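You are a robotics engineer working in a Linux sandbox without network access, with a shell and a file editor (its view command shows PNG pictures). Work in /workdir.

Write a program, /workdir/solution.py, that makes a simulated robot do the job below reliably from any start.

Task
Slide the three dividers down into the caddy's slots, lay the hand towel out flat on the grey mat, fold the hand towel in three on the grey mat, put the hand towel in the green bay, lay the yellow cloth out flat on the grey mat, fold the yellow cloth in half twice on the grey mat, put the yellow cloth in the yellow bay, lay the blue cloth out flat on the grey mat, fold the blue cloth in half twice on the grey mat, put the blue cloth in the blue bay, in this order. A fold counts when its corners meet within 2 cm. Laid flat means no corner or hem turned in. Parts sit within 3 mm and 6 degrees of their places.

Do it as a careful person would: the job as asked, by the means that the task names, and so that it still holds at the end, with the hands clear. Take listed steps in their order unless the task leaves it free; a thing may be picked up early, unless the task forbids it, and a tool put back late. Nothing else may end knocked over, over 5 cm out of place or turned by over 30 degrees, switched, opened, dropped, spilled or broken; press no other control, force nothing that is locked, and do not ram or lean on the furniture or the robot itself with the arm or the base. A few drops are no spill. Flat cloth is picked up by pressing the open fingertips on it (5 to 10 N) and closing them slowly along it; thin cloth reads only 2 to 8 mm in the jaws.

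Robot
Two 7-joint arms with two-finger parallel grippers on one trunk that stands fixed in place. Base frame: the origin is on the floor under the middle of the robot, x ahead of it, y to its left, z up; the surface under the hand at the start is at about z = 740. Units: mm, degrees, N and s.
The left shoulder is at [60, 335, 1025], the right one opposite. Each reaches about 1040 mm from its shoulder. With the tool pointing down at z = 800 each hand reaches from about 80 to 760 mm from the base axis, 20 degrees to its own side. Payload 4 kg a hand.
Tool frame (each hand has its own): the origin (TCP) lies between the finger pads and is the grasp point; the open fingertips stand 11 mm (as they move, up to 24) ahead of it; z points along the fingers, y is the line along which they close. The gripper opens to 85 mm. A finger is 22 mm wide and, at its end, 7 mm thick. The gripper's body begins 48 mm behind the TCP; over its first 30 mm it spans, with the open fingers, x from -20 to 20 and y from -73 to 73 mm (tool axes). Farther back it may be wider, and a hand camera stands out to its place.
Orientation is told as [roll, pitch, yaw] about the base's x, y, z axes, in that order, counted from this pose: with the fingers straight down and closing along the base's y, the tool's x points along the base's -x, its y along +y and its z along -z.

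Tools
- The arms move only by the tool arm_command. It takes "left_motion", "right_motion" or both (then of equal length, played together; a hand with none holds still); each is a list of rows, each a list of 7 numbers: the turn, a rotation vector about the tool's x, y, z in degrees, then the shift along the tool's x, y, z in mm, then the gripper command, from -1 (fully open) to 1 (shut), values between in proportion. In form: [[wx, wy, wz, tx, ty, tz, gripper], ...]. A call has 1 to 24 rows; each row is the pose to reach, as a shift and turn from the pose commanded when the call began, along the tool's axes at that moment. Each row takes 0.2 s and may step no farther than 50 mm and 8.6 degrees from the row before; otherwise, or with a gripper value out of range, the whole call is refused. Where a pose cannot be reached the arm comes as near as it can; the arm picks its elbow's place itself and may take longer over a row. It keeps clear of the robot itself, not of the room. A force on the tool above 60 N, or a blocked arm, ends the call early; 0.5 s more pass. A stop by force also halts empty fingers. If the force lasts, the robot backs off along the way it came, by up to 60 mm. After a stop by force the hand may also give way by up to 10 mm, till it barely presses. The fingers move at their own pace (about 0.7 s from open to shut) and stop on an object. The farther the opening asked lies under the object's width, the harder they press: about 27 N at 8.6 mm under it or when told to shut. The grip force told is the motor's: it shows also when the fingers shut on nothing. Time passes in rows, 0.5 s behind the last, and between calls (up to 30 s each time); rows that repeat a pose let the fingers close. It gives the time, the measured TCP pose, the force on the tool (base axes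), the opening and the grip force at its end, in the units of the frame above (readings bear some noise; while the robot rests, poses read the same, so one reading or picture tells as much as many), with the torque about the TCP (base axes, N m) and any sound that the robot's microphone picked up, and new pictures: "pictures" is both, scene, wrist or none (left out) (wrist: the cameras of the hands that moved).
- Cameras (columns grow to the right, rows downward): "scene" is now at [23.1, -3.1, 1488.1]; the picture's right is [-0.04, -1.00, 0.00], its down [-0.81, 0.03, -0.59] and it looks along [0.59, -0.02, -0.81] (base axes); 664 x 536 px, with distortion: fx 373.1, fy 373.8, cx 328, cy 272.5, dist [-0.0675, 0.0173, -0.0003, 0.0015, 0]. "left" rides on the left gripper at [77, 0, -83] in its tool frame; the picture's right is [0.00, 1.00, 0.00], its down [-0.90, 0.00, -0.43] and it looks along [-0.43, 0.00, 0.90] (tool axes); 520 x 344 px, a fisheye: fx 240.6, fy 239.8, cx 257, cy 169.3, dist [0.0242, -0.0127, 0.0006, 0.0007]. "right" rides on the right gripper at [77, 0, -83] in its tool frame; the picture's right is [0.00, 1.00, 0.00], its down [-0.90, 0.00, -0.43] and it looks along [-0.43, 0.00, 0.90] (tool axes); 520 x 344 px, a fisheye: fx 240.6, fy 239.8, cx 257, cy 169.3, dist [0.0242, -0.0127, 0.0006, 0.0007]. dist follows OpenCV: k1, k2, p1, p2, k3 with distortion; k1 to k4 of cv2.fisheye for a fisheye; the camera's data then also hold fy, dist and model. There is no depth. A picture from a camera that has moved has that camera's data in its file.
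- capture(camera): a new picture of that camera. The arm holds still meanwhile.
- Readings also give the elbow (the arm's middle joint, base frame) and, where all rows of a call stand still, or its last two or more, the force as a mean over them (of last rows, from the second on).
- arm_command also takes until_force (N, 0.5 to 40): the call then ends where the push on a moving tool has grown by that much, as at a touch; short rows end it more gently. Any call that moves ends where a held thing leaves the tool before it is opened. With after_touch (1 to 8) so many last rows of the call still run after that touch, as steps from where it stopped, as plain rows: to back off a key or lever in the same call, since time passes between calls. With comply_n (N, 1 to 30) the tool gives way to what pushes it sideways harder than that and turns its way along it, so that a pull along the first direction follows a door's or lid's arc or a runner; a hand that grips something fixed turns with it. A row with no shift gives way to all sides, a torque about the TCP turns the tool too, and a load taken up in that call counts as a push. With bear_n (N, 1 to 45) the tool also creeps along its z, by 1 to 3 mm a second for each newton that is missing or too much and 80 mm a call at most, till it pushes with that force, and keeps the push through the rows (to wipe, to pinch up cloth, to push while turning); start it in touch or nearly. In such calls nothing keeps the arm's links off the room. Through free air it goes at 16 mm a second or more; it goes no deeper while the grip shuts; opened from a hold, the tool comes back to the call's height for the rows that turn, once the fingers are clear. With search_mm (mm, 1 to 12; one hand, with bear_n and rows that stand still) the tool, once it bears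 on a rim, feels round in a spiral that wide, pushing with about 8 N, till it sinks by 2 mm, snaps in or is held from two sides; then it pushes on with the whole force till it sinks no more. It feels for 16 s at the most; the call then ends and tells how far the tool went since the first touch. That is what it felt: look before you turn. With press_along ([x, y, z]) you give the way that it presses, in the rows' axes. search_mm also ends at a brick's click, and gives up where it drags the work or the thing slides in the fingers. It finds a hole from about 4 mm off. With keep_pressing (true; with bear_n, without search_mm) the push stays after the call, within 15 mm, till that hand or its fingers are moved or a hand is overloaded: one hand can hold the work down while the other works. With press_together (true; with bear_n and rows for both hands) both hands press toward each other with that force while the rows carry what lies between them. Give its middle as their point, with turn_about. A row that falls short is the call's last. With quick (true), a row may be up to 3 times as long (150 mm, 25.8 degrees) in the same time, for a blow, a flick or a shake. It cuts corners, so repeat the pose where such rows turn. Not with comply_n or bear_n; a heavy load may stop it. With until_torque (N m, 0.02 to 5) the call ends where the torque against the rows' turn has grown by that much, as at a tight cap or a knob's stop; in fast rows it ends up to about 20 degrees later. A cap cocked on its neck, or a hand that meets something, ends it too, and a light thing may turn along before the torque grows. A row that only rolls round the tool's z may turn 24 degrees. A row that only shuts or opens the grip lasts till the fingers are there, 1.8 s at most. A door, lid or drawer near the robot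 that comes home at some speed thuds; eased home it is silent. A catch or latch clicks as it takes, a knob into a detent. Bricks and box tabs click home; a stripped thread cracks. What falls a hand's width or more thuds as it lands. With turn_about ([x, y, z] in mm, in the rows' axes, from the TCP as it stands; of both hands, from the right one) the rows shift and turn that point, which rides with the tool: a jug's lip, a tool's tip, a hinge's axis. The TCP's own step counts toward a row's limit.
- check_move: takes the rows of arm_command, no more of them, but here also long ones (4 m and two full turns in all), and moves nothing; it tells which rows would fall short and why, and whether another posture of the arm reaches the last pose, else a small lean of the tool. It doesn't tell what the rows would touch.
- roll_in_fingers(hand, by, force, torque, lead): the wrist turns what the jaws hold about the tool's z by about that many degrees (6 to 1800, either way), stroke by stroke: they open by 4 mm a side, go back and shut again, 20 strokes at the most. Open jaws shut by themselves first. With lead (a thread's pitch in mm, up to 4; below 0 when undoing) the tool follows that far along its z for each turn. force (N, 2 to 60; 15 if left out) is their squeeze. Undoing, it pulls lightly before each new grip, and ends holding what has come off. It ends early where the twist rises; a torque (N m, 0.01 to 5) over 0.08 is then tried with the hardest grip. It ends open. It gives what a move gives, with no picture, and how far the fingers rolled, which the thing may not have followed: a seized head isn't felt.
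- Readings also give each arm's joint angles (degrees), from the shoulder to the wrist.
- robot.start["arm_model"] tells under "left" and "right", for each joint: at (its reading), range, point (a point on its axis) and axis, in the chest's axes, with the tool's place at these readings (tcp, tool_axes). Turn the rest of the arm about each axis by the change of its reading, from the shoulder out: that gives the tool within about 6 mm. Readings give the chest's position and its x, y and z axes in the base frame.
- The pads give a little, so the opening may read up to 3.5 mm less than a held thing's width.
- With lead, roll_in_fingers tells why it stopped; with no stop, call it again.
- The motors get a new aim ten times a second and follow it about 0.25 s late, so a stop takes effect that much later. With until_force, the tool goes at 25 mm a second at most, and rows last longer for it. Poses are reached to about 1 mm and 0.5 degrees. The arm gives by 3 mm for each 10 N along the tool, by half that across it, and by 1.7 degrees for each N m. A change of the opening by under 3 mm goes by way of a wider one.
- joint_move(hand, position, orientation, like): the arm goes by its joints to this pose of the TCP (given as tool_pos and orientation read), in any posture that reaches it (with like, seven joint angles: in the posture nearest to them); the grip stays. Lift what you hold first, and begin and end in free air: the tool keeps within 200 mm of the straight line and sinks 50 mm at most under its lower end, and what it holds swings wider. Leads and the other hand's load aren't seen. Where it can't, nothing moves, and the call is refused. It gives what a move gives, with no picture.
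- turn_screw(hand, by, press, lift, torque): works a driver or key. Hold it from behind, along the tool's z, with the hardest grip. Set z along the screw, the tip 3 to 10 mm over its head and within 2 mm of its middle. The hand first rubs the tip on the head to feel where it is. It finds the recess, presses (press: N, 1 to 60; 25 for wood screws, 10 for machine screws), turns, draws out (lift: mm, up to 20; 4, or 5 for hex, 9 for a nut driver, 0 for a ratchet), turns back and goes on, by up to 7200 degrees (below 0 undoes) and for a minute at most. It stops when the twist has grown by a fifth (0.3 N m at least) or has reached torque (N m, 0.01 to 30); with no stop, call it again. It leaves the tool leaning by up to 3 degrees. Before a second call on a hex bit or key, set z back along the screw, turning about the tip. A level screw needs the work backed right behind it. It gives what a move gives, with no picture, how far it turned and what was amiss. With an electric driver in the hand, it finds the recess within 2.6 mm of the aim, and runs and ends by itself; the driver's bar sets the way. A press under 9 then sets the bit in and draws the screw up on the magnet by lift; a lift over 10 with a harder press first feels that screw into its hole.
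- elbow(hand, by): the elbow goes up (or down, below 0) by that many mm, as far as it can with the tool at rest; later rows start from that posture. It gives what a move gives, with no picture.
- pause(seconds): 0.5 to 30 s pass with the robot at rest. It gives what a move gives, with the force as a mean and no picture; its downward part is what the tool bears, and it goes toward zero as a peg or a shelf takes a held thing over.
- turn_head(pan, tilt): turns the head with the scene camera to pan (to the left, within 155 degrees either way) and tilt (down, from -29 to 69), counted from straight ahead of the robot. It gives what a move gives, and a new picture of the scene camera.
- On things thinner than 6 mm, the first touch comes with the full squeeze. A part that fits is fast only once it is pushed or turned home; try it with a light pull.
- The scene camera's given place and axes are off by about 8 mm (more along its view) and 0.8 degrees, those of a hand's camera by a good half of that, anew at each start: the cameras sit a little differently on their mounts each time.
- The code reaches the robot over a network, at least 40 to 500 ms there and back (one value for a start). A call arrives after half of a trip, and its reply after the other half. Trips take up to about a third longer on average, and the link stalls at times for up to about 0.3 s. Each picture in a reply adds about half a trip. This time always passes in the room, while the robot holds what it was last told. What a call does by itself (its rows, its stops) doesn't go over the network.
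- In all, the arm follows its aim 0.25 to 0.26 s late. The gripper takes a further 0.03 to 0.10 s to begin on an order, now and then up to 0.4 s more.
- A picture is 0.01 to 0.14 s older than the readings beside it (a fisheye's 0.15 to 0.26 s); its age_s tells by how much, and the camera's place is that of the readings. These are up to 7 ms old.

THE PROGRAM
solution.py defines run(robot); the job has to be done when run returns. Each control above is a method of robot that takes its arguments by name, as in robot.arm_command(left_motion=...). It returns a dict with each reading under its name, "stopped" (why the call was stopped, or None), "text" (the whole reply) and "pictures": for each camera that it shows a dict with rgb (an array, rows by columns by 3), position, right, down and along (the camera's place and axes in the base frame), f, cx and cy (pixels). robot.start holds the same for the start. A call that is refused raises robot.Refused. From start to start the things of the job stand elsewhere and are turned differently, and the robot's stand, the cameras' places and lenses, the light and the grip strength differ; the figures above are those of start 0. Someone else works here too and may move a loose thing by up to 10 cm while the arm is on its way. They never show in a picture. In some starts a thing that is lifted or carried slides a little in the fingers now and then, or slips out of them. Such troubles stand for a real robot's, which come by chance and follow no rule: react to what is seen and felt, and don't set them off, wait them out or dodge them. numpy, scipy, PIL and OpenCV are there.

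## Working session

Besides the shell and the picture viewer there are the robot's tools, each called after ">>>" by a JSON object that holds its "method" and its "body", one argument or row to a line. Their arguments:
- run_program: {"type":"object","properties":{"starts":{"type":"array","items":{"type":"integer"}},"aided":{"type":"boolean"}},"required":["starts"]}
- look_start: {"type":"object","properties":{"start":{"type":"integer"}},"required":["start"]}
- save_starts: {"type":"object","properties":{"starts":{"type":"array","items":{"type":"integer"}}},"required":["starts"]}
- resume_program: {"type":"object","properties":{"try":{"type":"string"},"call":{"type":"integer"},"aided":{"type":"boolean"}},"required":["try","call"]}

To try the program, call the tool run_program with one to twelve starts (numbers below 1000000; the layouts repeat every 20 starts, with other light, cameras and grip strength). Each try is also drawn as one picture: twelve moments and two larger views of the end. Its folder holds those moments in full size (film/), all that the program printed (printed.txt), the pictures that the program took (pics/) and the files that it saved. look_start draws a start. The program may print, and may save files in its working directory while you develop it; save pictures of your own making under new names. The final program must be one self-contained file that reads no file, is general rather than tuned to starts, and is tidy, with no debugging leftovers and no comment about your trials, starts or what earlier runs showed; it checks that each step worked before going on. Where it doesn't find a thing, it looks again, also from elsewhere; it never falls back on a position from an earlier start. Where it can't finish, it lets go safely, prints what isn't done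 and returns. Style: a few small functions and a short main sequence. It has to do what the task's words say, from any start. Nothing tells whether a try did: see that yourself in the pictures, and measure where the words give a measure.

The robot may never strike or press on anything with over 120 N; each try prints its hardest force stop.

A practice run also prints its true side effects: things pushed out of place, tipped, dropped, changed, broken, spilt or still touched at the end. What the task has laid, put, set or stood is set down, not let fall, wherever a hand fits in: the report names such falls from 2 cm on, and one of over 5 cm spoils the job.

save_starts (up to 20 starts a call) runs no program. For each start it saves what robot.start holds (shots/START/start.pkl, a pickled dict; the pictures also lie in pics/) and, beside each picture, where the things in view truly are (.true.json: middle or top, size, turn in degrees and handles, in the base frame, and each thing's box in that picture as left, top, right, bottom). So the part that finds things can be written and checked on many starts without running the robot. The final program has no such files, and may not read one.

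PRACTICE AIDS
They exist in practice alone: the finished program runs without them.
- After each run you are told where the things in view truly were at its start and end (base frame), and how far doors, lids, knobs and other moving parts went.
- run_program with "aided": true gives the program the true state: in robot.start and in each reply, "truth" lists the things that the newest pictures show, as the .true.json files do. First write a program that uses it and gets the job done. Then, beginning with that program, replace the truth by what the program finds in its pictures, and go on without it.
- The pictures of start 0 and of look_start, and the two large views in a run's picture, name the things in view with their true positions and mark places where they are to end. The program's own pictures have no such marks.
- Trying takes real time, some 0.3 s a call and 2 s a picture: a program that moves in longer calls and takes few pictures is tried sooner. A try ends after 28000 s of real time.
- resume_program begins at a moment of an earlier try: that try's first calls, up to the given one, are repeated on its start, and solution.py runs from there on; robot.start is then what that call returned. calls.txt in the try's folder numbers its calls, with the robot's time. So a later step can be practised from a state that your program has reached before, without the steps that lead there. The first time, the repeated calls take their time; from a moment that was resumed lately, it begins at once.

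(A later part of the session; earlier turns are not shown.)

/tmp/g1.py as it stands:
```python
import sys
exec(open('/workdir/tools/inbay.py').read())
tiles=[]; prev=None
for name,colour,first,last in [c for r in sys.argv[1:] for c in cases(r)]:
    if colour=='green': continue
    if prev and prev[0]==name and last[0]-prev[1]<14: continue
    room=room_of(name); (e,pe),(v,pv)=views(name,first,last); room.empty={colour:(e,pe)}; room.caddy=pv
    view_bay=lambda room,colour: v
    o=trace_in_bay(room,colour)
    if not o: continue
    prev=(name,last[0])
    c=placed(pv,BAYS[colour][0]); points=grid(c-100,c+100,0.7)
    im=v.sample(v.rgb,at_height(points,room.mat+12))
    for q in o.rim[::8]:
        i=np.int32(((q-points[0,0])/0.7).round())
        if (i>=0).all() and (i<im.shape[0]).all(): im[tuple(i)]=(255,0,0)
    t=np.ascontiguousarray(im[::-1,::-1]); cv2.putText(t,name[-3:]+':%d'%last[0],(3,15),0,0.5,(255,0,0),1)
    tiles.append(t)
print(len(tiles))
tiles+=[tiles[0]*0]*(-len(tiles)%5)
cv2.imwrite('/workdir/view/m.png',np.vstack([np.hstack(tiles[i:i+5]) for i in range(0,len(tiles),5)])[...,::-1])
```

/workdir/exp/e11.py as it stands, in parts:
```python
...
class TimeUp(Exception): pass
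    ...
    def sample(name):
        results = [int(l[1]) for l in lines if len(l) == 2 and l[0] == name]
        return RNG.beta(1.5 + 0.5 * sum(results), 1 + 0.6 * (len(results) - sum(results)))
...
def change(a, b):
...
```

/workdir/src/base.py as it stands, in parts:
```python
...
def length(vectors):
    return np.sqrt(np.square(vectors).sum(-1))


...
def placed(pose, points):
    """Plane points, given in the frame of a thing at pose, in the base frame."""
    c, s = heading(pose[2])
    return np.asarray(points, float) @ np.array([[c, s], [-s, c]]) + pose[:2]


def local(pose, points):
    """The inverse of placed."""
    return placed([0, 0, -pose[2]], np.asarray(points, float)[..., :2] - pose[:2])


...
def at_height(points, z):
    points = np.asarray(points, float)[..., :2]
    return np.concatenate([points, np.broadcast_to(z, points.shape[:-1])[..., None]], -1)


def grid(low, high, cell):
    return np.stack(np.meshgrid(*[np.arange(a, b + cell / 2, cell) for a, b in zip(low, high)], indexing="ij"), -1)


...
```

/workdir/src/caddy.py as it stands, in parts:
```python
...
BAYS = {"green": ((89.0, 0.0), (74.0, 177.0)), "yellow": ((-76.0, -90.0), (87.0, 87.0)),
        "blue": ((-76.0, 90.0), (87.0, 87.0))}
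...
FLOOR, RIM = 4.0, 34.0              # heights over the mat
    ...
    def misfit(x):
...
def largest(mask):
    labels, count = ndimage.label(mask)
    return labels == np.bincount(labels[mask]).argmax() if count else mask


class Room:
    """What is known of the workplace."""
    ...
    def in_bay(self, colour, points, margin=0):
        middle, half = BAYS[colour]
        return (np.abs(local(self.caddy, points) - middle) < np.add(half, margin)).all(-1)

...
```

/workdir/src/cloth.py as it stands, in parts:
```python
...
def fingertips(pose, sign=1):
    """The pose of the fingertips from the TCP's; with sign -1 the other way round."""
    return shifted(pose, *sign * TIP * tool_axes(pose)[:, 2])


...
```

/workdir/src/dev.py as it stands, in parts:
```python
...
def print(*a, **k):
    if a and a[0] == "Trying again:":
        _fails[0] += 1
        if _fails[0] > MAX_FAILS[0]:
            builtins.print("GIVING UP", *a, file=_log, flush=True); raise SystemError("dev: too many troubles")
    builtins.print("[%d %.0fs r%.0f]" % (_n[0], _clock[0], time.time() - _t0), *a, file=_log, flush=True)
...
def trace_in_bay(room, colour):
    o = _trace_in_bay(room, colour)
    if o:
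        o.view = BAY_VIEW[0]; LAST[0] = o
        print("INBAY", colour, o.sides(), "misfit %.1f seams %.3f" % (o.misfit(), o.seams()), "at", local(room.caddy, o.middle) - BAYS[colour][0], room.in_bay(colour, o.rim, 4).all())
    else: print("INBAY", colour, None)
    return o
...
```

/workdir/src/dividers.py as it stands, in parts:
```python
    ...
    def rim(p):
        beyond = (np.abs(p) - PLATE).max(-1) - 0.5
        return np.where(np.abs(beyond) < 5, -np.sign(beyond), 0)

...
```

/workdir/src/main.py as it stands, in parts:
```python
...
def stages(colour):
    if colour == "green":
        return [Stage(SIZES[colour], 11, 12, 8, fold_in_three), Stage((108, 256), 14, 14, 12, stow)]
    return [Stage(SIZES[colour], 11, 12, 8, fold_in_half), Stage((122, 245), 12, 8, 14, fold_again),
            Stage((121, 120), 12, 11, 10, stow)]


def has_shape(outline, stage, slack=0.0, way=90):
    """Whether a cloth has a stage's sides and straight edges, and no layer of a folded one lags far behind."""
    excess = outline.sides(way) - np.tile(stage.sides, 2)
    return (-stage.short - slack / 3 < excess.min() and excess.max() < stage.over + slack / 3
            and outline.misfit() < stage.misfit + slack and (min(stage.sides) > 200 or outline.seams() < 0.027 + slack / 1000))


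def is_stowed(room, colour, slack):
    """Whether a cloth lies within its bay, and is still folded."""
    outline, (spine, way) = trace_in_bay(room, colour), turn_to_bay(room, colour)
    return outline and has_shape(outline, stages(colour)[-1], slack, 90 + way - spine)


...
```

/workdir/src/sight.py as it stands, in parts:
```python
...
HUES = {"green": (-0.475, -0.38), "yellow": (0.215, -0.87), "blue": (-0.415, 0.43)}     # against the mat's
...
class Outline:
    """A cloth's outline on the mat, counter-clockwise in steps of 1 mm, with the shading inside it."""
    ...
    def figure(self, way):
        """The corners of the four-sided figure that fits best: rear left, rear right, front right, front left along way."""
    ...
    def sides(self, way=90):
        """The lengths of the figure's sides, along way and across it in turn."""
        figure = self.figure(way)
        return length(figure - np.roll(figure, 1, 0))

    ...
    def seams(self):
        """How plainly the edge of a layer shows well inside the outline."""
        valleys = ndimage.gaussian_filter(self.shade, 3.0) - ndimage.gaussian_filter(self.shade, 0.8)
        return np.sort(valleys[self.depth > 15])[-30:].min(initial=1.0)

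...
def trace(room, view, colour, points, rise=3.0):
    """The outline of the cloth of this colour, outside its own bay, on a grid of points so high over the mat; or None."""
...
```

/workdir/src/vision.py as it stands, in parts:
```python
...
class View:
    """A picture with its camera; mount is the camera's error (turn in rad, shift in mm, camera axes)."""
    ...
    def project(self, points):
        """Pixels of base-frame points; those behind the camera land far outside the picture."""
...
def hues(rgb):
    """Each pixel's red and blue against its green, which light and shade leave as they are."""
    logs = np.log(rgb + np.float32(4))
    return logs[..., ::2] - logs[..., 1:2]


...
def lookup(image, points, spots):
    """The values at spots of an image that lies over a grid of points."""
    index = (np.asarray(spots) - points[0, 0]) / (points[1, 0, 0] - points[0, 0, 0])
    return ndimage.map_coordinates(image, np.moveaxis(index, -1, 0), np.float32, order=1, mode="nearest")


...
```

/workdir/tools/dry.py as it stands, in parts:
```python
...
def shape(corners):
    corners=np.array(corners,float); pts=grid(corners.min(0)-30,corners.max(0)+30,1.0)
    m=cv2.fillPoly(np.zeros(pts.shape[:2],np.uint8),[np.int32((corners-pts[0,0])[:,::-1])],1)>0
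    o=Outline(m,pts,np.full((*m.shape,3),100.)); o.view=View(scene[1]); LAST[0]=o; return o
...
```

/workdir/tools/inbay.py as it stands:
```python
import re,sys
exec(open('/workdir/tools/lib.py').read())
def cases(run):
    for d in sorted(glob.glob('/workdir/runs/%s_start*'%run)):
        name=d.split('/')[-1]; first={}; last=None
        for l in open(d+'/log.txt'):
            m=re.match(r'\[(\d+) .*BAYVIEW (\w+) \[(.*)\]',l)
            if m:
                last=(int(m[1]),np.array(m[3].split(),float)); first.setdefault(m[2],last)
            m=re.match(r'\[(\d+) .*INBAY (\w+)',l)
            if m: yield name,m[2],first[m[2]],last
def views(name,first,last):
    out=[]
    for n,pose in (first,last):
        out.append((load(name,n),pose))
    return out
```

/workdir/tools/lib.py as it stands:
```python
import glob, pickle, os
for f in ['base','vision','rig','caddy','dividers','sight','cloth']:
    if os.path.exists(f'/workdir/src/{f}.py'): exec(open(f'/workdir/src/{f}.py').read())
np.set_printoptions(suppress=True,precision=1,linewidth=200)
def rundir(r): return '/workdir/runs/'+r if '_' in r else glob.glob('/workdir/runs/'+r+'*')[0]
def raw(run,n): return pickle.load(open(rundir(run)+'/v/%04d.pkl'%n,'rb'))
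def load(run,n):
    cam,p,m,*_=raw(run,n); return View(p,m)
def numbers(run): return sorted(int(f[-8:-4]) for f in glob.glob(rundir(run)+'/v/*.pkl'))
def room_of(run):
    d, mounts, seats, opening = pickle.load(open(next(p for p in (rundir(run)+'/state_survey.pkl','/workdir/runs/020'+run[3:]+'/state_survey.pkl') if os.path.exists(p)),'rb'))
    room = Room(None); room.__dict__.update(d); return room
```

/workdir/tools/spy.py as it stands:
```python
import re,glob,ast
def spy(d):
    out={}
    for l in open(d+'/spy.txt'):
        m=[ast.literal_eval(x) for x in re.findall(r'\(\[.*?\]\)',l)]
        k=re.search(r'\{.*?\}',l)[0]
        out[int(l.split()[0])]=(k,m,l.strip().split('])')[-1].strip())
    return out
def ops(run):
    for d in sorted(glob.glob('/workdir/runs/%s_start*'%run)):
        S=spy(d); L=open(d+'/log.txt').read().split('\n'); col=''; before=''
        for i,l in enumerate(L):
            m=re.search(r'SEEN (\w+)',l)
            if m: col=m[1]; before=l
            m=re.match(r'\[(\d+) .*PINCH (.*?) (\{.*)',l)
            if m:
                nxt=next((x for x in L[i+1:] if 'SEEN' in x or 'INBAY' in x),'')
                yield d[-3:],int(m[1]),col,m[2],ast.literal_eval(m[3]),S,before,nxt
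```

View /workdir/view/m.png

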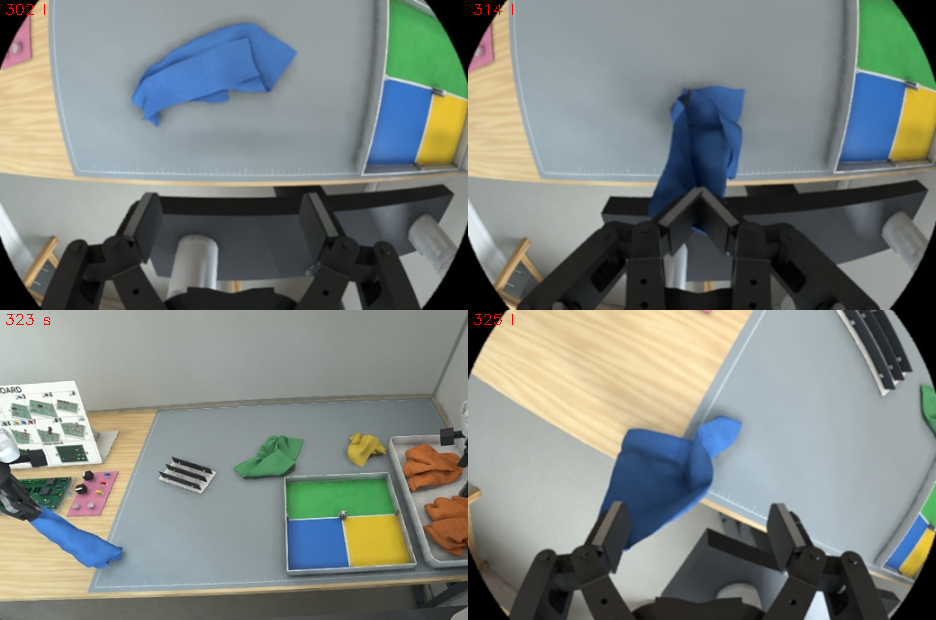

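```bash
cd /workdir && cat > /tmp/s5.py <<'E'
exec(open('/workdir/tools/spy.py').read())
exec(open('/workdir/tools/lib.py').read())
tiles=[]
for st,n,col,tag,p,S,before,nxt in ops('022'):
    if tag!='S S' or not nxt: continue
    (hand,(aim,w)),=p.items()
    ks=[k for k in range(n,n+12) if k in S and "'until_force': 10" in S[k][0]]
    if not ks: print(st,n,w,'no lay'); continue
    pos,ori=S[ks[-1]][1][0][:2]; tip=fingertips(np.array(pos+ori))
    m=re.search(r'after .*? \[(.*?)\] misfit ([\d.]+).* at \[(.*?)\]',nxt); mid=np.array(m[3].split(),float)
    b=re.search(r'after (.*?) \[(.*?)\] misfit ([\d.]+)',before)
    run='022_start'+st
    k=[q for q in numbers(run) if q>ks[-1]][0]; room=room_of(run)
    o=trace(room,load(run,k),col,grid(mid-130,mid+130,1.0),6)
    f=o.figure(7); rel=local([*tip[:2],7],f)
    print(st,n,hand,'aim',aim,'w %.1f'%w,'w0 %.1f'%S[n-1][1][0][3],'gf %.0f'%S[n][1][0][4],b[1],'| rear %.0f %.0f front %.0f %.0f side %.0f'%(*rel[:,0],rel[:,1].mean()),'z %.0f'%(tip[2]-room.mat),'misfit',m[2])
    if w>4.2 and len(tiles)<8:
        d=[q for q in numbers(run) if n<q<ks[-1]][1]
        v=load(run,d); cam,pp,mm,last,_=raw(run,d); pose=np.array(last[hand+'_tool_pos']+last[hand+'_orientation']); t=fingertips(pose)[:3]
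        im=v.rgb.copy()
        for side in (-55,0,55):
            for a in (-40,-20,0,20):
                q=v.project(t+[*placed([0,0,7],(a,side)),-92]); cv2.circle(im,tuple(int(x) for x in q),2,(255,0,0) if a==0 else (255,255,255),-1)
        tiles.append(im[60:344,110:410])
cv2.imwrite('/workdir/view/m.png',np.vstack([np.hstack(tiles[:4]),np.hstack(tiles[4:8])])[...,::-1])
E
python3 /tmp/s5.py
```

```text
513 230 left aim [423.0, 173.0, 5.0, 99.0] w 6.9 w0 6.9 gf 8 F2 | rear -102 -106 front 18 26 side 3 z 17 misfit 4.2
513 247 left aim [439.0, 192.0, -5.0, -87.0] w 6.4 w0 6.7 gf 10 S S | rear -104 -103 front 21 24 side -2 z 18 misfit 4.4
513 264 left aim [441.0, 189.0, -5.0, -85.0] w 6.7 w0 7.3 gf 8 S S | rear -103 -104 front 19 25 side -1 z 18 misfit 4.6
513 280 left aim [442.0, 190.0, -5.0, -85.0] w 6.9 w0 6.9 gf 8 S S | rear -104 -104 front 20 25 side -3 z 18 misfit 5.5
513 442 left aim [423.0, 173.0, -5.0, -85.0] w 2.5 w0 2.5 gf 31 F2 | rear -136 -89 front 33 5 side -14 z 18 misfit 25.1
514 378 left aim [421.0, 199.0, 5.0, 98.0] w 4.3 w0 4.3 gf 39 F2 | rear -107 -99 front 22 26 side 0 z 18 misfit 6.0
514 395 left aim [441.0, 216.0, -5.0, -85.0] w 6.1 w0 6.1 gf 12 S S | rear -103 -103 front 19 28 side -1 z 18 misfit 7.7
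514 411 left aim [442.0, 215.0, -5.0, -87.0] w 6.3 w0 6.3 gf 12 S S | rear -105 -102 front 21 25 side -3 z 17 misfit 6.9
514 427 left aim [441.0, 213.0, -5.0, -85.0] w 6.3 w0 6.3 gf 11 S S | rear -105 -101 front 23 25 side -3 z 19 misfit 6.8
517 139 left aim [427.0, 189.0, 5.0, 97.0] w 4.8 w0 4.8 gf 25 F2 | rear -104 -100 front 25 21 side -2 z 17 misfit 5.5
517 155 left aim [450.0, 208.0, 5.0, 99.0] w 6.0 w0 6.5 gf 8 S S | rear -104 -102 front 24 20 side -1 z 18 misfit 5.9
517 434 left aim [438.0, 191.0, -5.0, -84.0] w 2.2 w0 2.2 gf 24 F2 | rear -103 -129 front 14 25 side -11 z 18 misfit 16.3
518 120 left aim [417.0, 170.0, -5.0, -84.0] w 7.1 w0 7.1 gf 12 F2 | rear -104 -100 front 23 22 side 0 z 18 misfit 4.0
518 174 left aim [451.0, 194.0, -5.0, -86.0] w 3.8 w0 7.1 gf 25 S U | rear -115 -86 front 26 11 side -2 z 18 misfit 14.4
518 373 left aim [423.0, 178.0, -5.0, -88.0] w 2.0 w0 3.5 gf 25 F2 | rear -34 -175 front -54 41 side -5 z 18 misfit 21.5
519 85 left aim [420.0, 175.0, -5.0, -85.0] w 4.5 w0 4.8 gf 33 F2 | rear -102 -100 front 22 23 side -3 z 17 misfit 2.6
520 299 left aim [425.0, 199.0, -5.0, -85.0] w 3.2 w0 5.9 gf 35 F2 | rear -124 -93 front 33 14 side -13 z 17 misfit 14.6
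520 423 left aim [427.0, 205.0, -5.0, -90.0] w 3.0 w0 7.7 gf 16 F2 | rear -123 -116 front 16 15 side -1 z 19 misfit 16.6
521 125 left aim [458.0, 241.0, 5.0, 103.0] w 3.2 w0 4.7 gf 4 S N | rear -114 -113 front 9 25 side 4 z 18 misfit 16.4
521 294 left aim [464.0, 177.0, -5.0, -86.0] w 2.2 w0 2.9 gf 4 F2 | rear -86 -132 front -7 24 side -1 z 18 misfit 15.2
522 149 left aim [424.0, 199.0, 5.0, 98.0] w 6.6 w0 6.6 gf 4 F2 | rear -106 -99 front 24 22 side -1 z 18 misfit 7.6
522 165 left aim [442.0, 218.0, 5.0, 98.0] w 6.7 w0 6.7 gf 4 S S | rear -106 -98 front 26 21 side -2 z 17 misfit 9.0
522 181 left aim [441.0, 219.0, 5.0, 99.0] w 6.8 w0 6.8 gf 4 S S | rear -104 -99 front 26 23 side -1 z 19 misfit 8.5
522 197 left aim [443.0, 219.0, 5.0, 98.0] w 6.5 w0 6.5 gf 6 S S | rear -102 -100 front 24 23 side -2 z 18 misfit 5.9
522 294 left aim [421.0, 193.0, 5.0, 100.0] w 7.2 w0 7.2 gf 5 F2 | rear -104 -107 front 17 27 side -1 z 18 misfit 6.8
522 311 left aim [439.0, 218.0, -5.0, -88.0] w 6.4 w0 6.7 gf 6 S S | rear -109 -100 front 23 21 side -4 z 16 misfit 4.7
522 328 left aim [441.0, 221.0, 5.0, 98.0] w 7.1 w0 7.1 gf 4 S S | rear -104 -105 front 19 26 side -1 z 18 misfit 4.4
522 345 left aim [443.0, 221.0, -5.0, -86.0] w 6.9 w0 7.4 gf 6 S S | rear -100 -109 front 17 28 side -1 z 18 misfit 2.5
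523 121 left aim [426.0, 146.0, 5.0, 99.0] w 4.5 w0 4.5 gf 43 F2 | rear -101 -100 front 24 26 side -3 z 18 misfit 4.1
523 139 left aim [444.0, 162.0, -5.0, -84.0] w 4.8 w0 4.8 gf 44 S S | rear -102 -101 front 22 26 side 0 z 18 misfit 7.9
524 146 left aim [423.0, 199.0, -5.0, -83.0] w 4.4 w0 6.6 gf 37 F2 | rear -99 -98 front 26 31 side -1 z 17 misfit 8.0
524 162 left aim [450.0, 210.0, -5.0, -85.0] w 6.3 w0 6.3 gf 8 S S | rear -106 -102 front 21 24 side -2 z 18 misfit 5.6
524 278 left aim [422.0, 202.0, -5.0, -86.0] w 5.1 w0 6.5 gf 6 F2 | rear -121 -96 front 27 18 side -10 z 18 misfit 18.1
```

View /workdir/view/m.png

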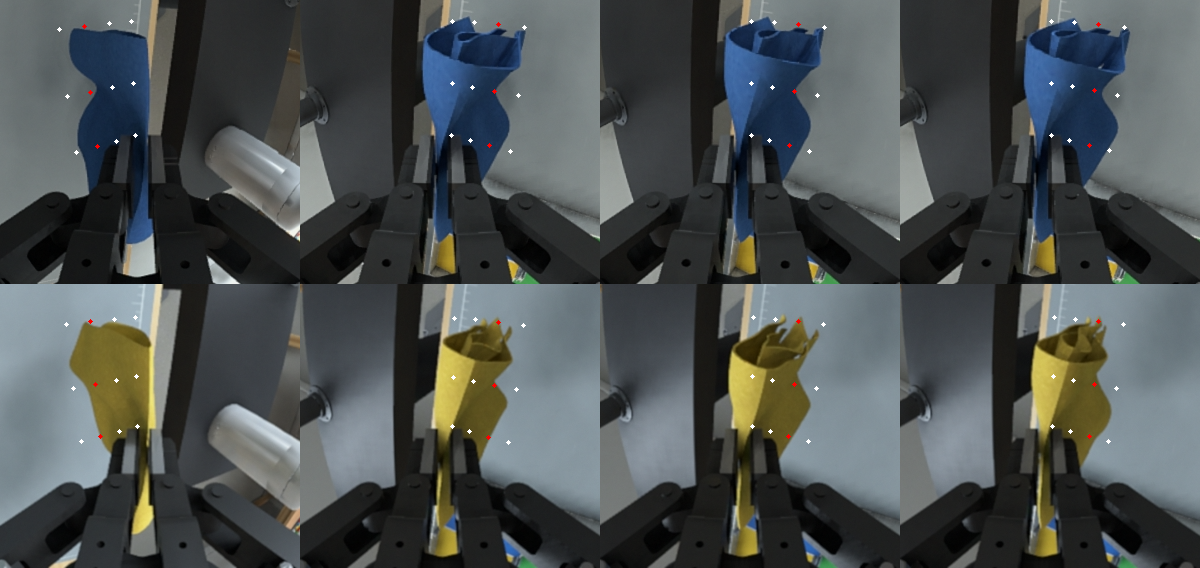

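```bash
cd /workdir && python3 /tmp/g1.py 020
```

```text
19
```

View /workdir/view/m.png

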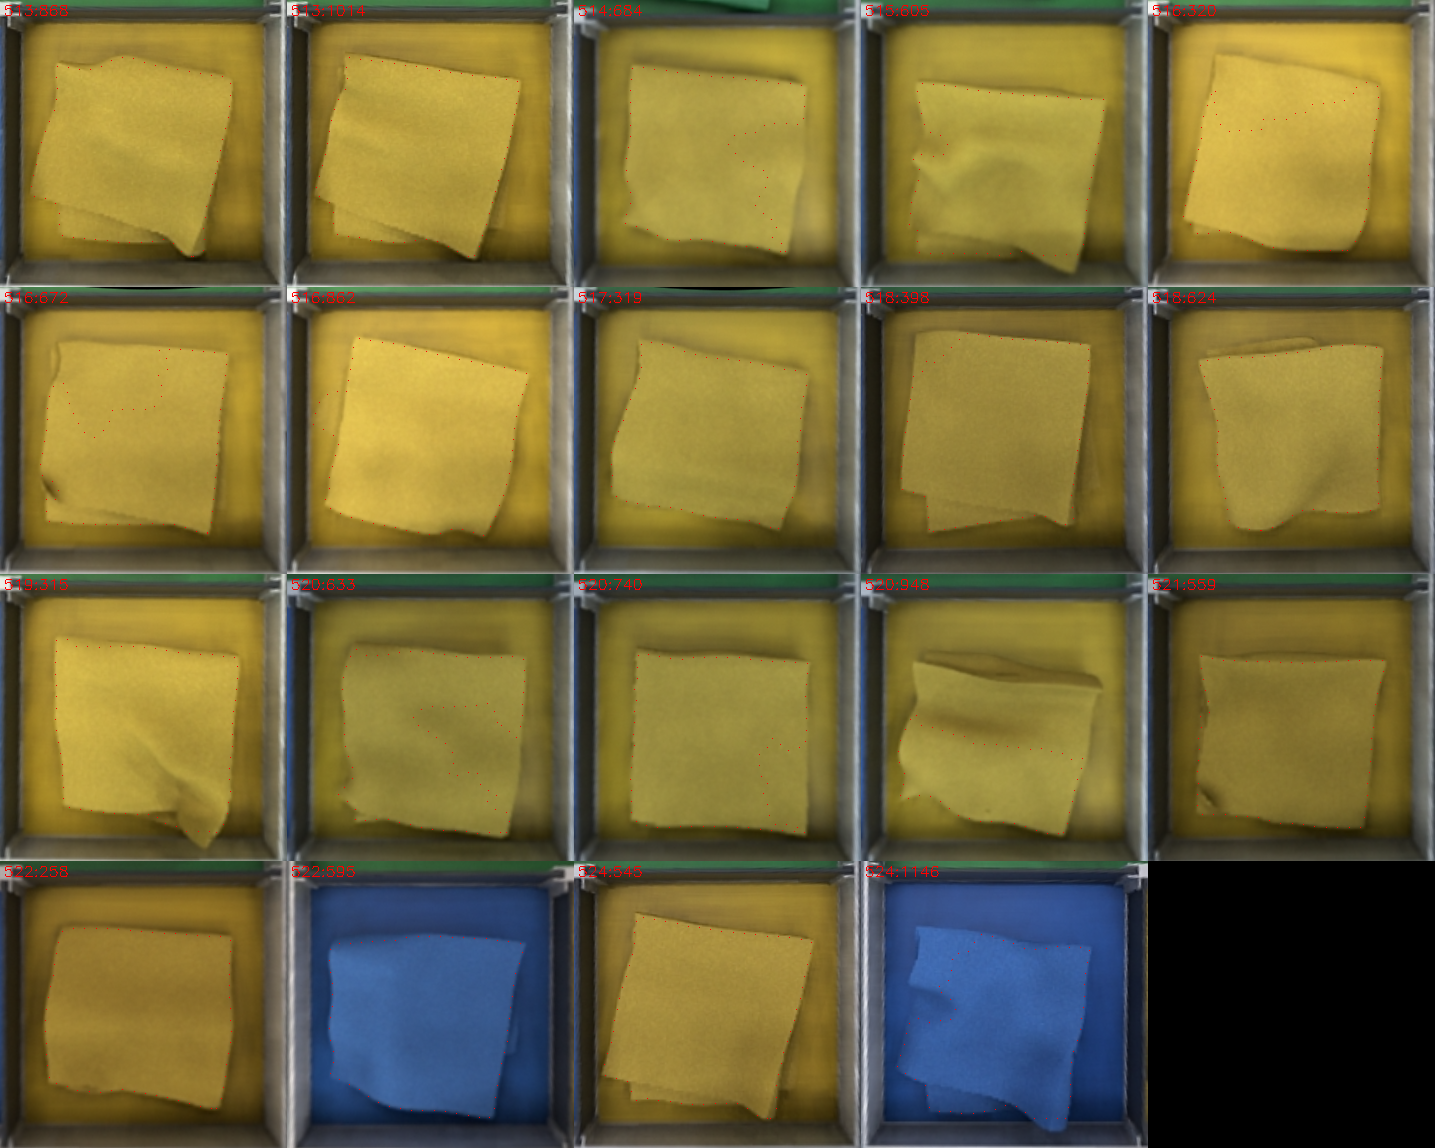

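```bash
cd /workdir && cat > /tmp/g2.py <<'E'
import sys
exec(open('/workdir/tools/inbay.py').read())
data=[]; prev=None
for name,colour,first,last in [c for r in ('020','019','018') for c in cases(r)]:
    if prev and prev[0]==name and last[0]-prev[1]<14: continue
    room=room_of(name); (e,pe),(v,pv)=views(name,first,last); room.empty={colour:(e,pe)}; room.caddy=pv
    prev=(name,last[0]); data.append((name,last[0],colour,room.__dict__,(e.__dict__,pe),v.__dict__))
    room.__dict__['empty']={}
pickle.dump(data,open('/tmp/inbay.pkl','wb')); print(len(data),[(d[0][:3],d[0][-3:],d[1],d[2][0]) for d in data])
E
python3 /tmp/g2.py; cat > /tmp/g3.py <<'E'
exec(open('/workdir/tools/lib.py').read())
def mk(d): v=View.__new__(View); v.__dict__.update(d); return v
def items():
    for name,n,colour,rd,(e,pe),v in pickle.load(open('/tmp/inbay.pkl','rb')):
        room=Room(None); room.__dict__.update(rd); room.empty={colour:(mk(e),pe)}
        yield name[-3:]+':%d'%n,colour,room,mk(v)
if __name__=='__main__':
  cols=[]
  for key,colour,room,view in items():
    if key not in ('514:684','516:320','516:672','520:633','520:948','513:1014','524:1146'): continue
    (empty,caddy),(middle,half)=room.empty[colour],BAYS[colour]
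    points = grid(*placed(room.caddy, middle) + np.outer((-1, 1), [max(half) + 40] * 2), 1.0)
    now, before = (cv2.GaussianBlur(np.float32(seen.sample(seen.rgb, at_height(spots, room.mat + FLOOR + 8))), (0, 0), 1.0)
                   for seen, spots in ((view, points), (empty, placed(caddy, local(room.caddy, points)))))
    changes = (hues(before) - hues(now)) @ HUES[colour] / length(HUES[colour]) ** 2, np.log((now.max(-1) + 4) / (before.max(-1) + 4))
    inside = room.in_bay(colour, points)
    paler, lighter = (change - np.median(change[room.in_bay(colour, points, 30) & ~inside]) for change in changes)
    own=-hues(now) @ HUES[colour] / length(HUES[colour]) ** 2; own-=np.median(own[100:155,100:155])
    cols.append(np.vstack([np.uint8(np.clip(128+300*m,0,255))[27:-27,27:-27][::-1,::-1] for m in (paler,own,lighter,paler+lighter)]))
  cv2.imwrite('/workdir/view/m.png',np.hstack(cols))
E
python3 /tmp/g3.py
```

```text
52 [('020', '513', 568, 'g'), ('020', '513', 868, 'y'), ('020', '513', 1014, 'y'), ('020', '514', 314, 'g'), ('020', '514', 684, 'y'), ('020', '515', 342, 'g'), ('020', '515', 605, 'y'), ('020', '515', 720, 'y'), ('020', '515', 763, 'y'), ('020', '516', 184, 'g'), ('020', '516', 320, 'y'), ('020', '516', 672, 'y'), ('020', '516', 862, 'y'), ('020', '517', 217, 'g'), ('020', '517', 319, 'y'), ('020', '518', 160, 'g'), ('020', '518', 398, 'y'), ('020', '518', 624, 'y'), ('020', '518', 785, 'y'), ('020', '519', 197, 'g'), ('020', '519', 315, 'y'), ('020', '519', 682, 'y'), ('020', '520', 246, 'g'), ('020', '520', 633, 'y'), ('020', '520', 740, 'y'), ('020', '520', 948, 'y'), ('020', '521', 181, 'g'), ('020', '521', 559, 'y'), ('020', '521', 635, 'y'), ('020', '521', 846, 'y'), ('020', '521', 862, 'y'), ('020', '521', 878, 'y'), ('020', '522', 164, 'g'), ('020',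 '522', 258, 'y'), ('020', '522', 595, 'b'), ('020', '523', 180, 'g'), ('020', '524', 303, 'g'), ('020', '524', 545, 'y'), ('020', '524', 1146, 'b'), ('019', '401', 542, 'g'), ('019', '402', 553, 'y'), ('019', '403', 339, 'b'), ('019', '403', 452, 'b'), ('019', '404', 189, 'g'), ('019', '407', 314, 'g'), ('019', '407', 329, 'g'), ('019', '408', 275, 'y'), ('019', '409', 463, 'b'), ('019', '410', 191, 'g'), ('019', '410', 448, 'b'), ('019', '411', 247, 'y'), ('019', '411', 553, 'y')]
```

View /workdir/view/m.png

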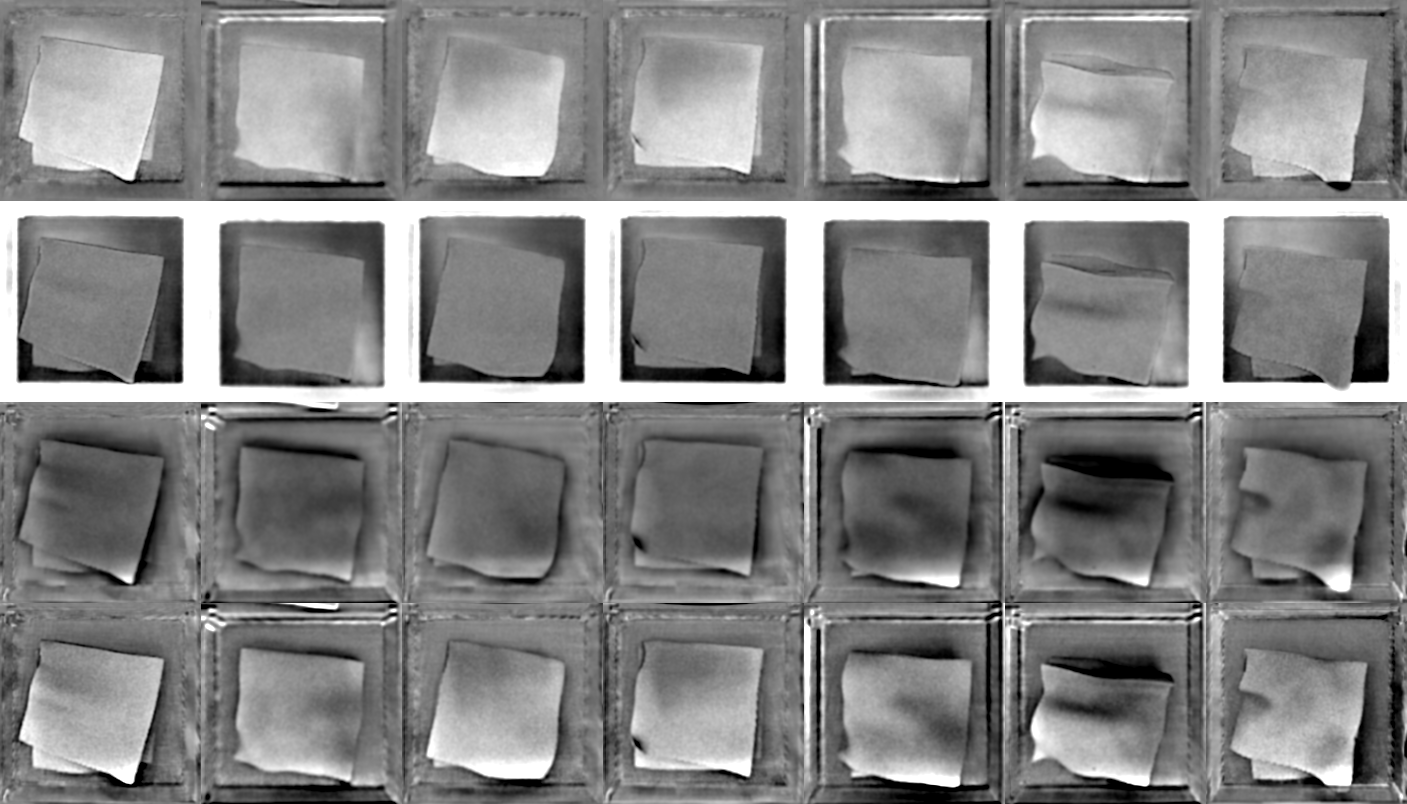

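```bash
cd /workdir && cat > /tmp/g4.py <<'E'
import sys
__name__='x'
exec(open('/tmp/g3.py').read()); exec(open('/workdir/src/main.py').read())
def trace_in_bay(room, colour):
    view, (empty, caddy), (middle, half) = view_bay(room, colour), room.empty[colour], BAYS[colour]
    points = grid(*placed(room.caddy, middle) + np.outer((-1, 1), [max(half) + 40] * 2), 1.0)
    now, before = (cv2.GaussianBlur(np.float32(seen.sample(seen.rgb, at_height(spots, room.mat + FLOOR + 8))), (0, 0), 1.0)
                   for seen, spots in ((view, points), (empty, placed(caddy, local(room.caddy, points)))))
    pale, was = (-hues(top) @ HUES[colour] / length(HUES[colour]) ** 2 for top in (now, before))
    inside = room.in_bay(colour, points)
    paler, lighter = (change - np.median(change[room.in_bay(colour, points, 30) & ~inside])
                      for change in (pale - was, np.log((now.max(-1) + 4) / (before.max(-1) + 4))))
    cloth = largest(ndimage.binary_opening(inside & (paler > 0.14) & (paler + lighter.clip(None, 0) / 2 > 0.14), iterations=3))
    if cloth.sum() > 1500:
        unlike = np.abs(pale - np.median(pale[cloth]))
        floor = ~inside | ndimage.binary_opening((unlike > 0.07) & (paler < unlike / 2), iterations=1)
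        picture = np.uint8(np.clip(128 + 200 * np.dstack([paler, lighter, paler + lighter]), 0, 255))
        seeds=np.int32(np.where(ndimage.binary_erosion(cloth & (unlike<0.1),iterations=2), 2, floor)); DBG[0]=seeds.copy()
        mask = ndimage.binary_closing(cv2.watershed(picture, seeds) == 2, iterations=3)
        return Outline(ndimage.binary_fill_holes(largest(mask)), points, now)
DBG=[None]
def sheet(colours,cell=0.9,cols=6):
    global view_bay
    tiles=[]
    for key,colour,room,v in items():
        if colour[0] not in colours: continue
        view_bay=lambda room,colour: v
        o=trace_in_bay(room,colour)
        if not o: print(key,None); continue
        ok=is_stowed(room,colour,1)
        print(key,colour,o.sides(),'misfit %.1f seams %.3f'%(o.misfit(),o.seams()),ok)
        c=placed(room.caddy,BAYS[colour][0]); h=np.add(BAYS[colour][1],13); points=grid(c-h,c+h,cell)
        im=v.sample(v.rgb,at_height(points,room.mat+12))
        for q in o.rim[::3]:
            i=np.int32(((q-points[0,0])/cell).round())
            if (i>=0).all() and (i<im.shape[:2]).all(): im[tuple(i)]=(255,0,0)
        t=np.ascontiguousarray(im[::-1,::-1]); cv2.putText(t,key+(' ok' if ok else ''),(3,15),0,0.5,(255,255,255),1)
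        tiles.append(cv2.resize(t,tiles[0].shape[1::-1]) if tiles else t)
    tiles+=[tiles[0]*0]*(-len(tiles)%cols)
    cv2.imwrite('/workdir/view/m.png',np.vstack([np.hstack(tiles[i:i+cols]) for i in range(0,len(tiles),cols)])[...,::-1])
if sys.argv[1:]: sheet(sys.argv[1])
E
python3 /tmp/g4.py yb
```

```text
513:868 yellow [118.7 128.7 122.2 114. ] misfit 18.6 seams 0.022 False
513:1014 yellow [115.7 122.5 124.9 121.2] misfit 13.3 seams 0.012 False
514:684 yellow [114.  118.3 124.8 112.8] misfit 3.8 seams 0.010 True
515:605 yellow [117.  109.1 124.7 116.1] misfit 8.7 seams 0.018 True
515:720 None
515:763 None
516:320 yellow [122.6 121.1 118.1 123.5] misfit 7.6 seams 0.010 True
516:672 yellow [117.5 122.8 117.9 123.8] misfit 7.3 seams 0.010 True
516:862 yellow [117.5 117.5 122.2 126.5] misfit 6.7 seams 0.010 True
517:319 yellow [128.6 109.8 115.9 111.3] misfit 6.7 seams 0.012 True
518:398 yellow [114.8 121.9 124.4 135. ] misfit 16.4 seams 0.012 False
518:624 yellow [103.4 113.6 124.  119.2] misfit 4.4 seams 0.016 False
518:785 None
519:315 yellow [114.9 124.9 130.  112.7] misfit 6.2 seams 0.036 False
519:682 None
520:633 yellow [115.6 125.2 128.1 118.2] misfit 6.8 seams 0.011 True
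520:740 yellow [122.6 118.9 117.8 116.8] misfit 3.3 seams 0.009 True
520:948 yellow [113.4  97.8 152.4  11.8] misfit 47.7 seams 0.007 False
521:559 yellow [116.6 116.2 121.2 106.5] misfit 5.2 seams 0.011 False
521:635 None
521:846 None
521:862 None
521:878 None
522:258 yellow [128.3 117.2 122.1 110.3] misfit 5.2 seams 0.011 True
522:595 blue [113.3 128.7 132.1 103.1] misfit 8.4 seams 0.012 False
524:545 yellow [118.3 123.7 124.  121.2] misfit 8.7 seams 0.012 True
524:1146 blue [112.5 119.7 110.3 120. ] misfit 21.2 seams 0.017 False
402:553 yellow [118.8 119.8 124.8 123.3] misfit 3.3 seams 0.011 True
403:339 None
403:452 blue [118.1 128.4 123.4 116.9] misfit 15.7 seams 0.019 False
408:275 None
409:463 None
410:448 None
411:247 None
411:553 None
```

View /workdir/view/m.png

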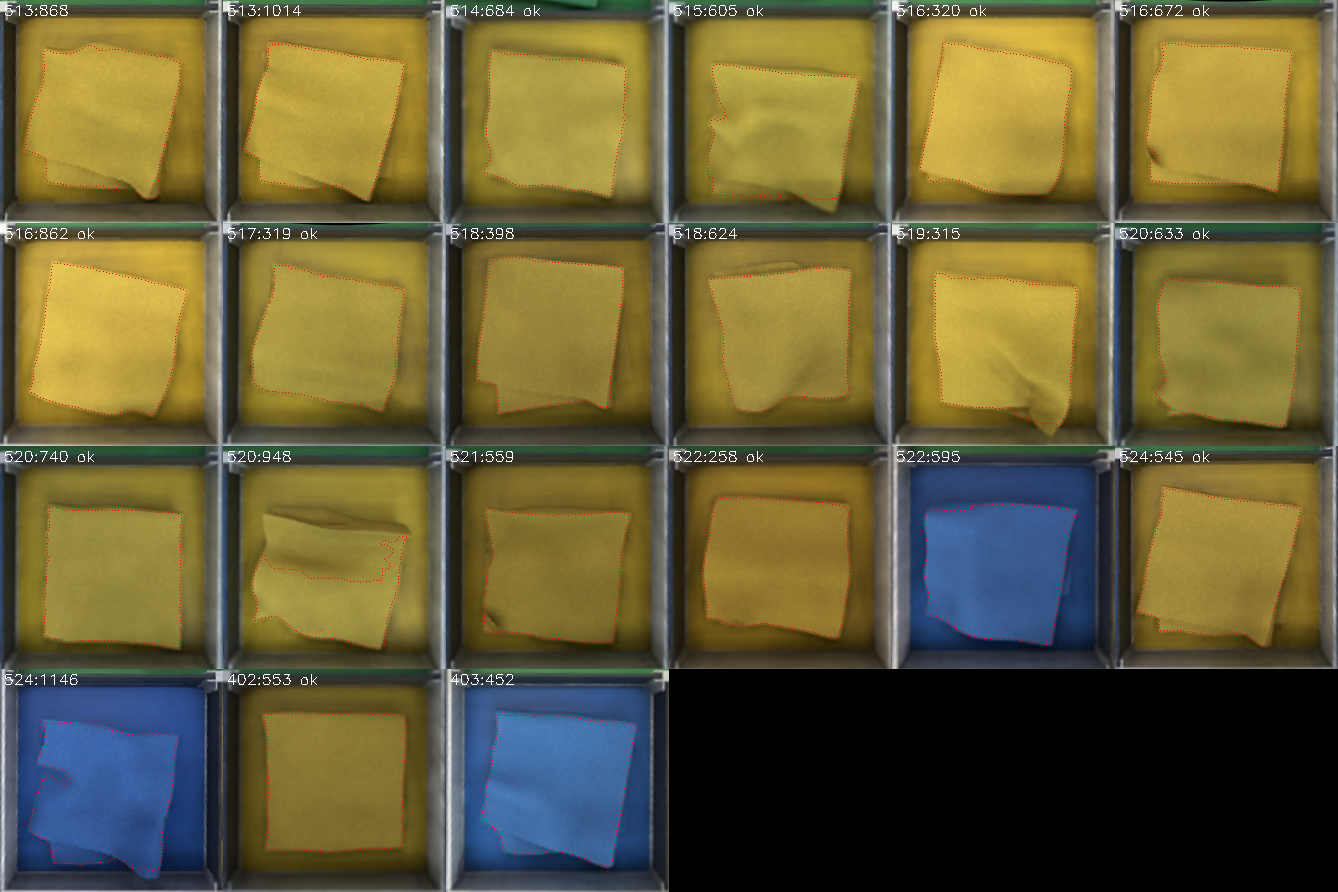

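```bash
cd /workdir && cat > /tmp/g5.py <<'E'
import sys; sys.argv=sys.argv[:1]
exec(open('/tmp/g4.py').read())
tiles=[]
def measures(o):
    G=lambda s: ndimage.gaussian_filter(o.shade,s)
    step=length(np.dstack(np.gradient(G(0.8)-G(5))))
    valleys=G(3.0)-G(0.8)
    return step,[np.sort(m[o.depth>d])[-k:].min() for m in (step,valleys) for d,k in ((9,40),(12,30),(15,20))]
for key,colour,room,v in items():
    if colour=='green': continue
    view_bay=lambda room,colour: v
    o=trace_in_bay(room,colour)
    if not o: continue
    step,ms=measures(o)
    print(key,'misfit %.1f'%o.misfit(),np.round(1000*np.array(ms)))
    t=np.uint8(np.clip(step*12000,0,255)); t[(o.depth>11.3)&(o.depth<12.3)]=90
    t=np.ascontiguousarray(t[37:-37,37:-37][::-1,::-1]); cv2.putText(t,key,(50,90),0,0.5,255,1); tiles.append(cv2.resize(t,(181,181)))
tiles+=[tiles[0]*0]*(-len(tiles)%7)
cv2.imwrite('/workdir/view/m.png',np.vstack([np.hstack(tiles[i:i+7]) for i in range(0,len(tiles),7)]))
E
python3 /tmp/g5.py
```

```text
513:868 misfit 18.6 [23. 23. 24. 29. 29. 24.]
513:1014 misfit 13.3 [19. 13.  9. 16. 13. 12.]
514:684 misfit 3.8 [ 9.  6.  6. 10. 10. 10.]
515:605 misfit 8.7 [18. 17. 12. 20. 19. 19.]
516:320 misfit 7.6 [ 8.  6.  7. 10. 10. 11.]
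516:672 misfit 7.3 [13.  7.  6. 10. 10. 10.]
516:862 misfit 6.7 [ 8.  7.  7. 10. 10. 11.]
517:319 misfit 6.7 [10.  9.  9. 12. 12. 13.]
518:398 misfit 16.4 [13. 12. 11. 15. 14. 14.]
518:624 misfit 4.4 [10. 10. 10. 16. 17. 17.]
519:315 misfit 6.2 [29. 28. 29. 33. 36. 41.]
520:633 misfit 6.8 [11.  7.  7. 11. 11. 11.]
520:740 misfit 3.3 [12.  7.  6.  9.  9. 10.]
520:948 misfit 47.7 [11.  6.  5.  8.  8.  8.]
521:559 misfit 5.2 [33. 13. 10. 18. 13. 11.]
522:258 misfit 5.2 [10.  7.  7. 12. 12. 12.]
522:595 misfit 8.4 [15.  9.  9. 15. 15. 14.]
524:545 misfit 8.7 [13.  8.  8. 12. 12. 12.]
524:1146 misfit 21.2 [28. 23. 20. 25. 20. 18.]
402:553 misfit 3.3 [ 9.  7.  7. 11. 11. 11.]
403:452 misfit 15.7 [20. 17. 11. 23. 21. 20.]
```

View /workdir/view/m.png

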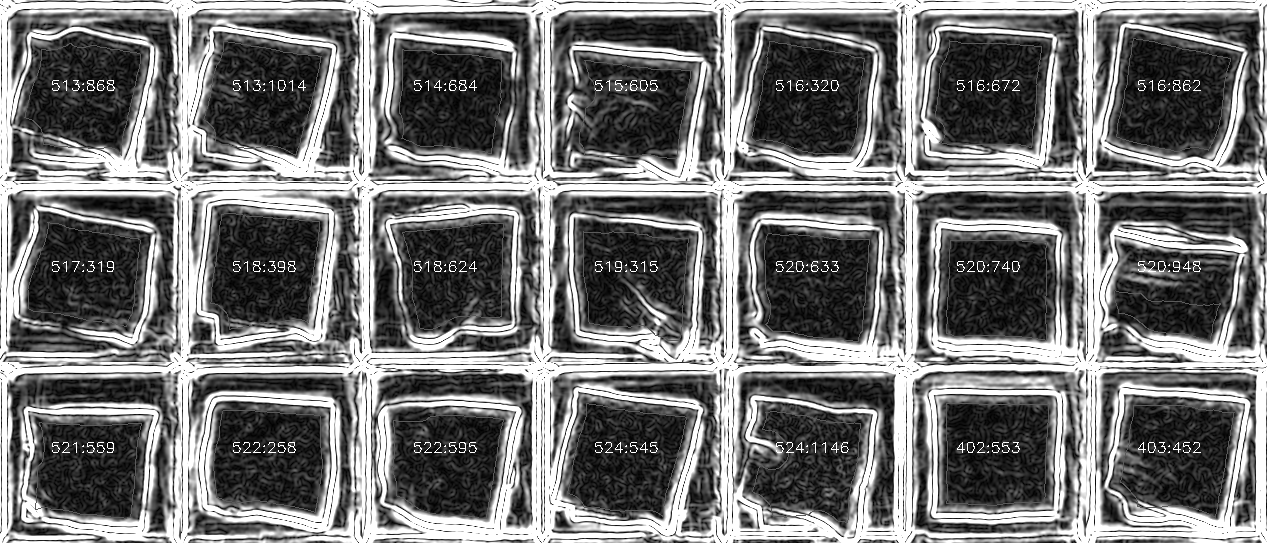

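```bash
cd /workdir && cat tools/st.py; cat > /tmp/g6.py <<'E'
import sys,re; sys.argv=sys.argv[:1]
exec(open('/tmp/g4.py').read())
out=[]
for key,colour,room,v in items():
    if colour=='green': continue
    view_bay=lambda room,colour: v
    o=trace_in_bay(room,colour)
    if o: out.append((key,'bay',colour,o))
for run in ('020','021','022'):
    for d in sorted(glob.glob('/workdir/runs/%s_start*'%run)):
        name=d.split('/')[-1]; room=room_of(name)
        for l in open(d+'/log.txt'):
            m=re.match(r'\[(\d+) .*SEEN (\w+) after (F2|S S) .* at \[(.*?)\]',l)
            if m:
                mid=np.array(m[4].split(),float)
                o=trace(room,load(name,int(m[1])),m[2],grid(mid-127,mid+127,1.0),6)
                if o: out.append((run[1:]+'/'+name[-3:]+':'+m[1],m[3],m[2],o))
pickle.dump([(a,b,c,o.__dict__) for a,b,c,o in out],open('/tmp/stacks.pkl','wb')); print(len(out))
E
python3 /tmp/g6.py; cat > /tmp/g7.py <<'E'
import sys
exec(open('/workdir/tools/lib.py').read()); exec(open('/workdir/src/main.py').read())
def mk(d): o=Outline.__new__(Outline); o.__dict__.update(d); return o
S=[(a,b,c,mk(d)) for a,b,c,d in pickle.load(open('/tmp/stacks.pkl','rb'))]
def lag(o,thr=0.011):
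    slope=ndimage.gaussian_gradient_magnitude(o.shade,0.9)
    ridge=slope-ndimage.grey_opening(slope,11)
    top=largest(ndimage.binary_opening(o.mask&(ridge<thr),iterations=4))
    return lookup(np.float32(ndimage.distance_transform_edt(~top)),o.grid,o.rim).max(),top
def tile(key,o,top,txt):
    sh=o.shade-np.median(o.shade[o.mask]); im=np.uint8(np.clip(150+330*sh,0,255)); im=np.dstack([im]*3); im[~o.mask]=(60,60,110)
    im[top&~ndimage.binary_erosion(top)&(np.indices(top.shape).sum(0)%3==0)]=(0,0,255)
    i,j=np.int32(o.middle-o.grid[0,0]); t=np.ascontiguousarray(im[i-85:i+85,j-85:j+85][::-1,::-1])
    cv2.putText(t,key,(35,70),0,0.45,(0,0,0),1); cv2.putText(t,txt,(45,95),0,0.5,(0,0,0),1); return t
if __name__=='__main__':
    rows=[]
    for key,tag,colour,o in S:
        if tag!='S S' and has_shape(o,stages(colour)[2],1*(tag=='bay')):
            l,top=lag(o); rows.append((l,tile(key,o,top,'%.0f m%.0f'%(l,o.misfit()))))
    rows.sort(key=lambda r:-r[0]); print(len(rows),np.round([r[0] for r in rows]))
    tiles=[r[1] for r in rows][:40]
    cv2.imwrite('/workdir/view/m.png',np.vstack([np.hstack(tiles[i:i+8]) for i in range(0,len(tiles),8)]))
E
python3 /tmp/g7.py
```

```text
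import re,sys,ast
exec(open('/workdir/tools/lib.py').read())
def trials(run):
    for d in sorted(glob.glob('/workdir/runs/%s_start*'%run)):
        name=d.split('/')[-1]; seen=[]; cop=[]
        for l in open(d+'/log.txt'):
            l=re.sub(r'np.float64\((.*?)\)',r'\1',l)
            m=re.match(r'\[(\d+) .*SEEN (\w+) .* at \[(.*?)\]',l)
            if m: seen.append((int(m[1]),np.array(m[3].split(),float),l)); col=m[2]
            if 'COP pressed' in l: cop=[]
            if 'COP' in l or 'PINCH S' in l or 'HANGING' in l: cop.append(l.split('] ',1)[1].strip())
            m=re.match(r'\[(\d+) .*RESULT (\w+) (\d) (.*)',l)
            if m: yield dict(run=name,v=m[2],ok=int(m[3]),shots=ast.literal_eval(m[4]),before=seen[-2],after=seen[-1],cop=cop,col=col)
def top(run,n,c,size=220,half=90):
    v=load(run,n); pts=grid(c-half,c+half,2*half/(size-1)); im=v.sample(v.rgb,at_height(pts,745))[::-1,::-1]
    return np.ascontiguousarray(im)
def enhance(im):
    g=np.log(im[...,1].astype(np.float32)+4); h=cv2.GaussianBlur(g,(0,0),0.8)-cv2.GaussianBlur(g,(0,0),5)
    return np.uint8(np.clip(im*np.exp(2.0*h.clip(-.15,.15))[...,None],0,255))
def put(im,t):
    im=np.ascontiguousarray(im); cv2.putText(im,t,(3,14),0,0.5,(255,0,0),1); return im
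def sheet(tiles,cols):
    tiles=tiles+[tiles[0]*0]*(-len(tiles)%cols)
    cv2.imwrite('/workdir/view/m.png',np.vstack([np.hstack(tiles[i:i+cols]) for i in range(0,len(tiles),cols)])[...,::-1])
155
72 [26. 22. 21. 18. 17. 16. 16. 15. 14. 13. 13. 13. 13. 13. 13. 12. 12. 12. 12. 11. 11. 10. 10. 10. 10. 10. 10. 10.  9.  9.  9.  9.  9.  9.  9.  9.  9.  8.  8.  8.  8.  8.  8.  8.  8.  7.  7.  7.  7.
  7.  7.  7.  7.  7.  7.  7.  7.  6.  6.  6.  6.  6.  6.  6.  6.  6.  6.  6.  6.  5.  4.  4.]
```

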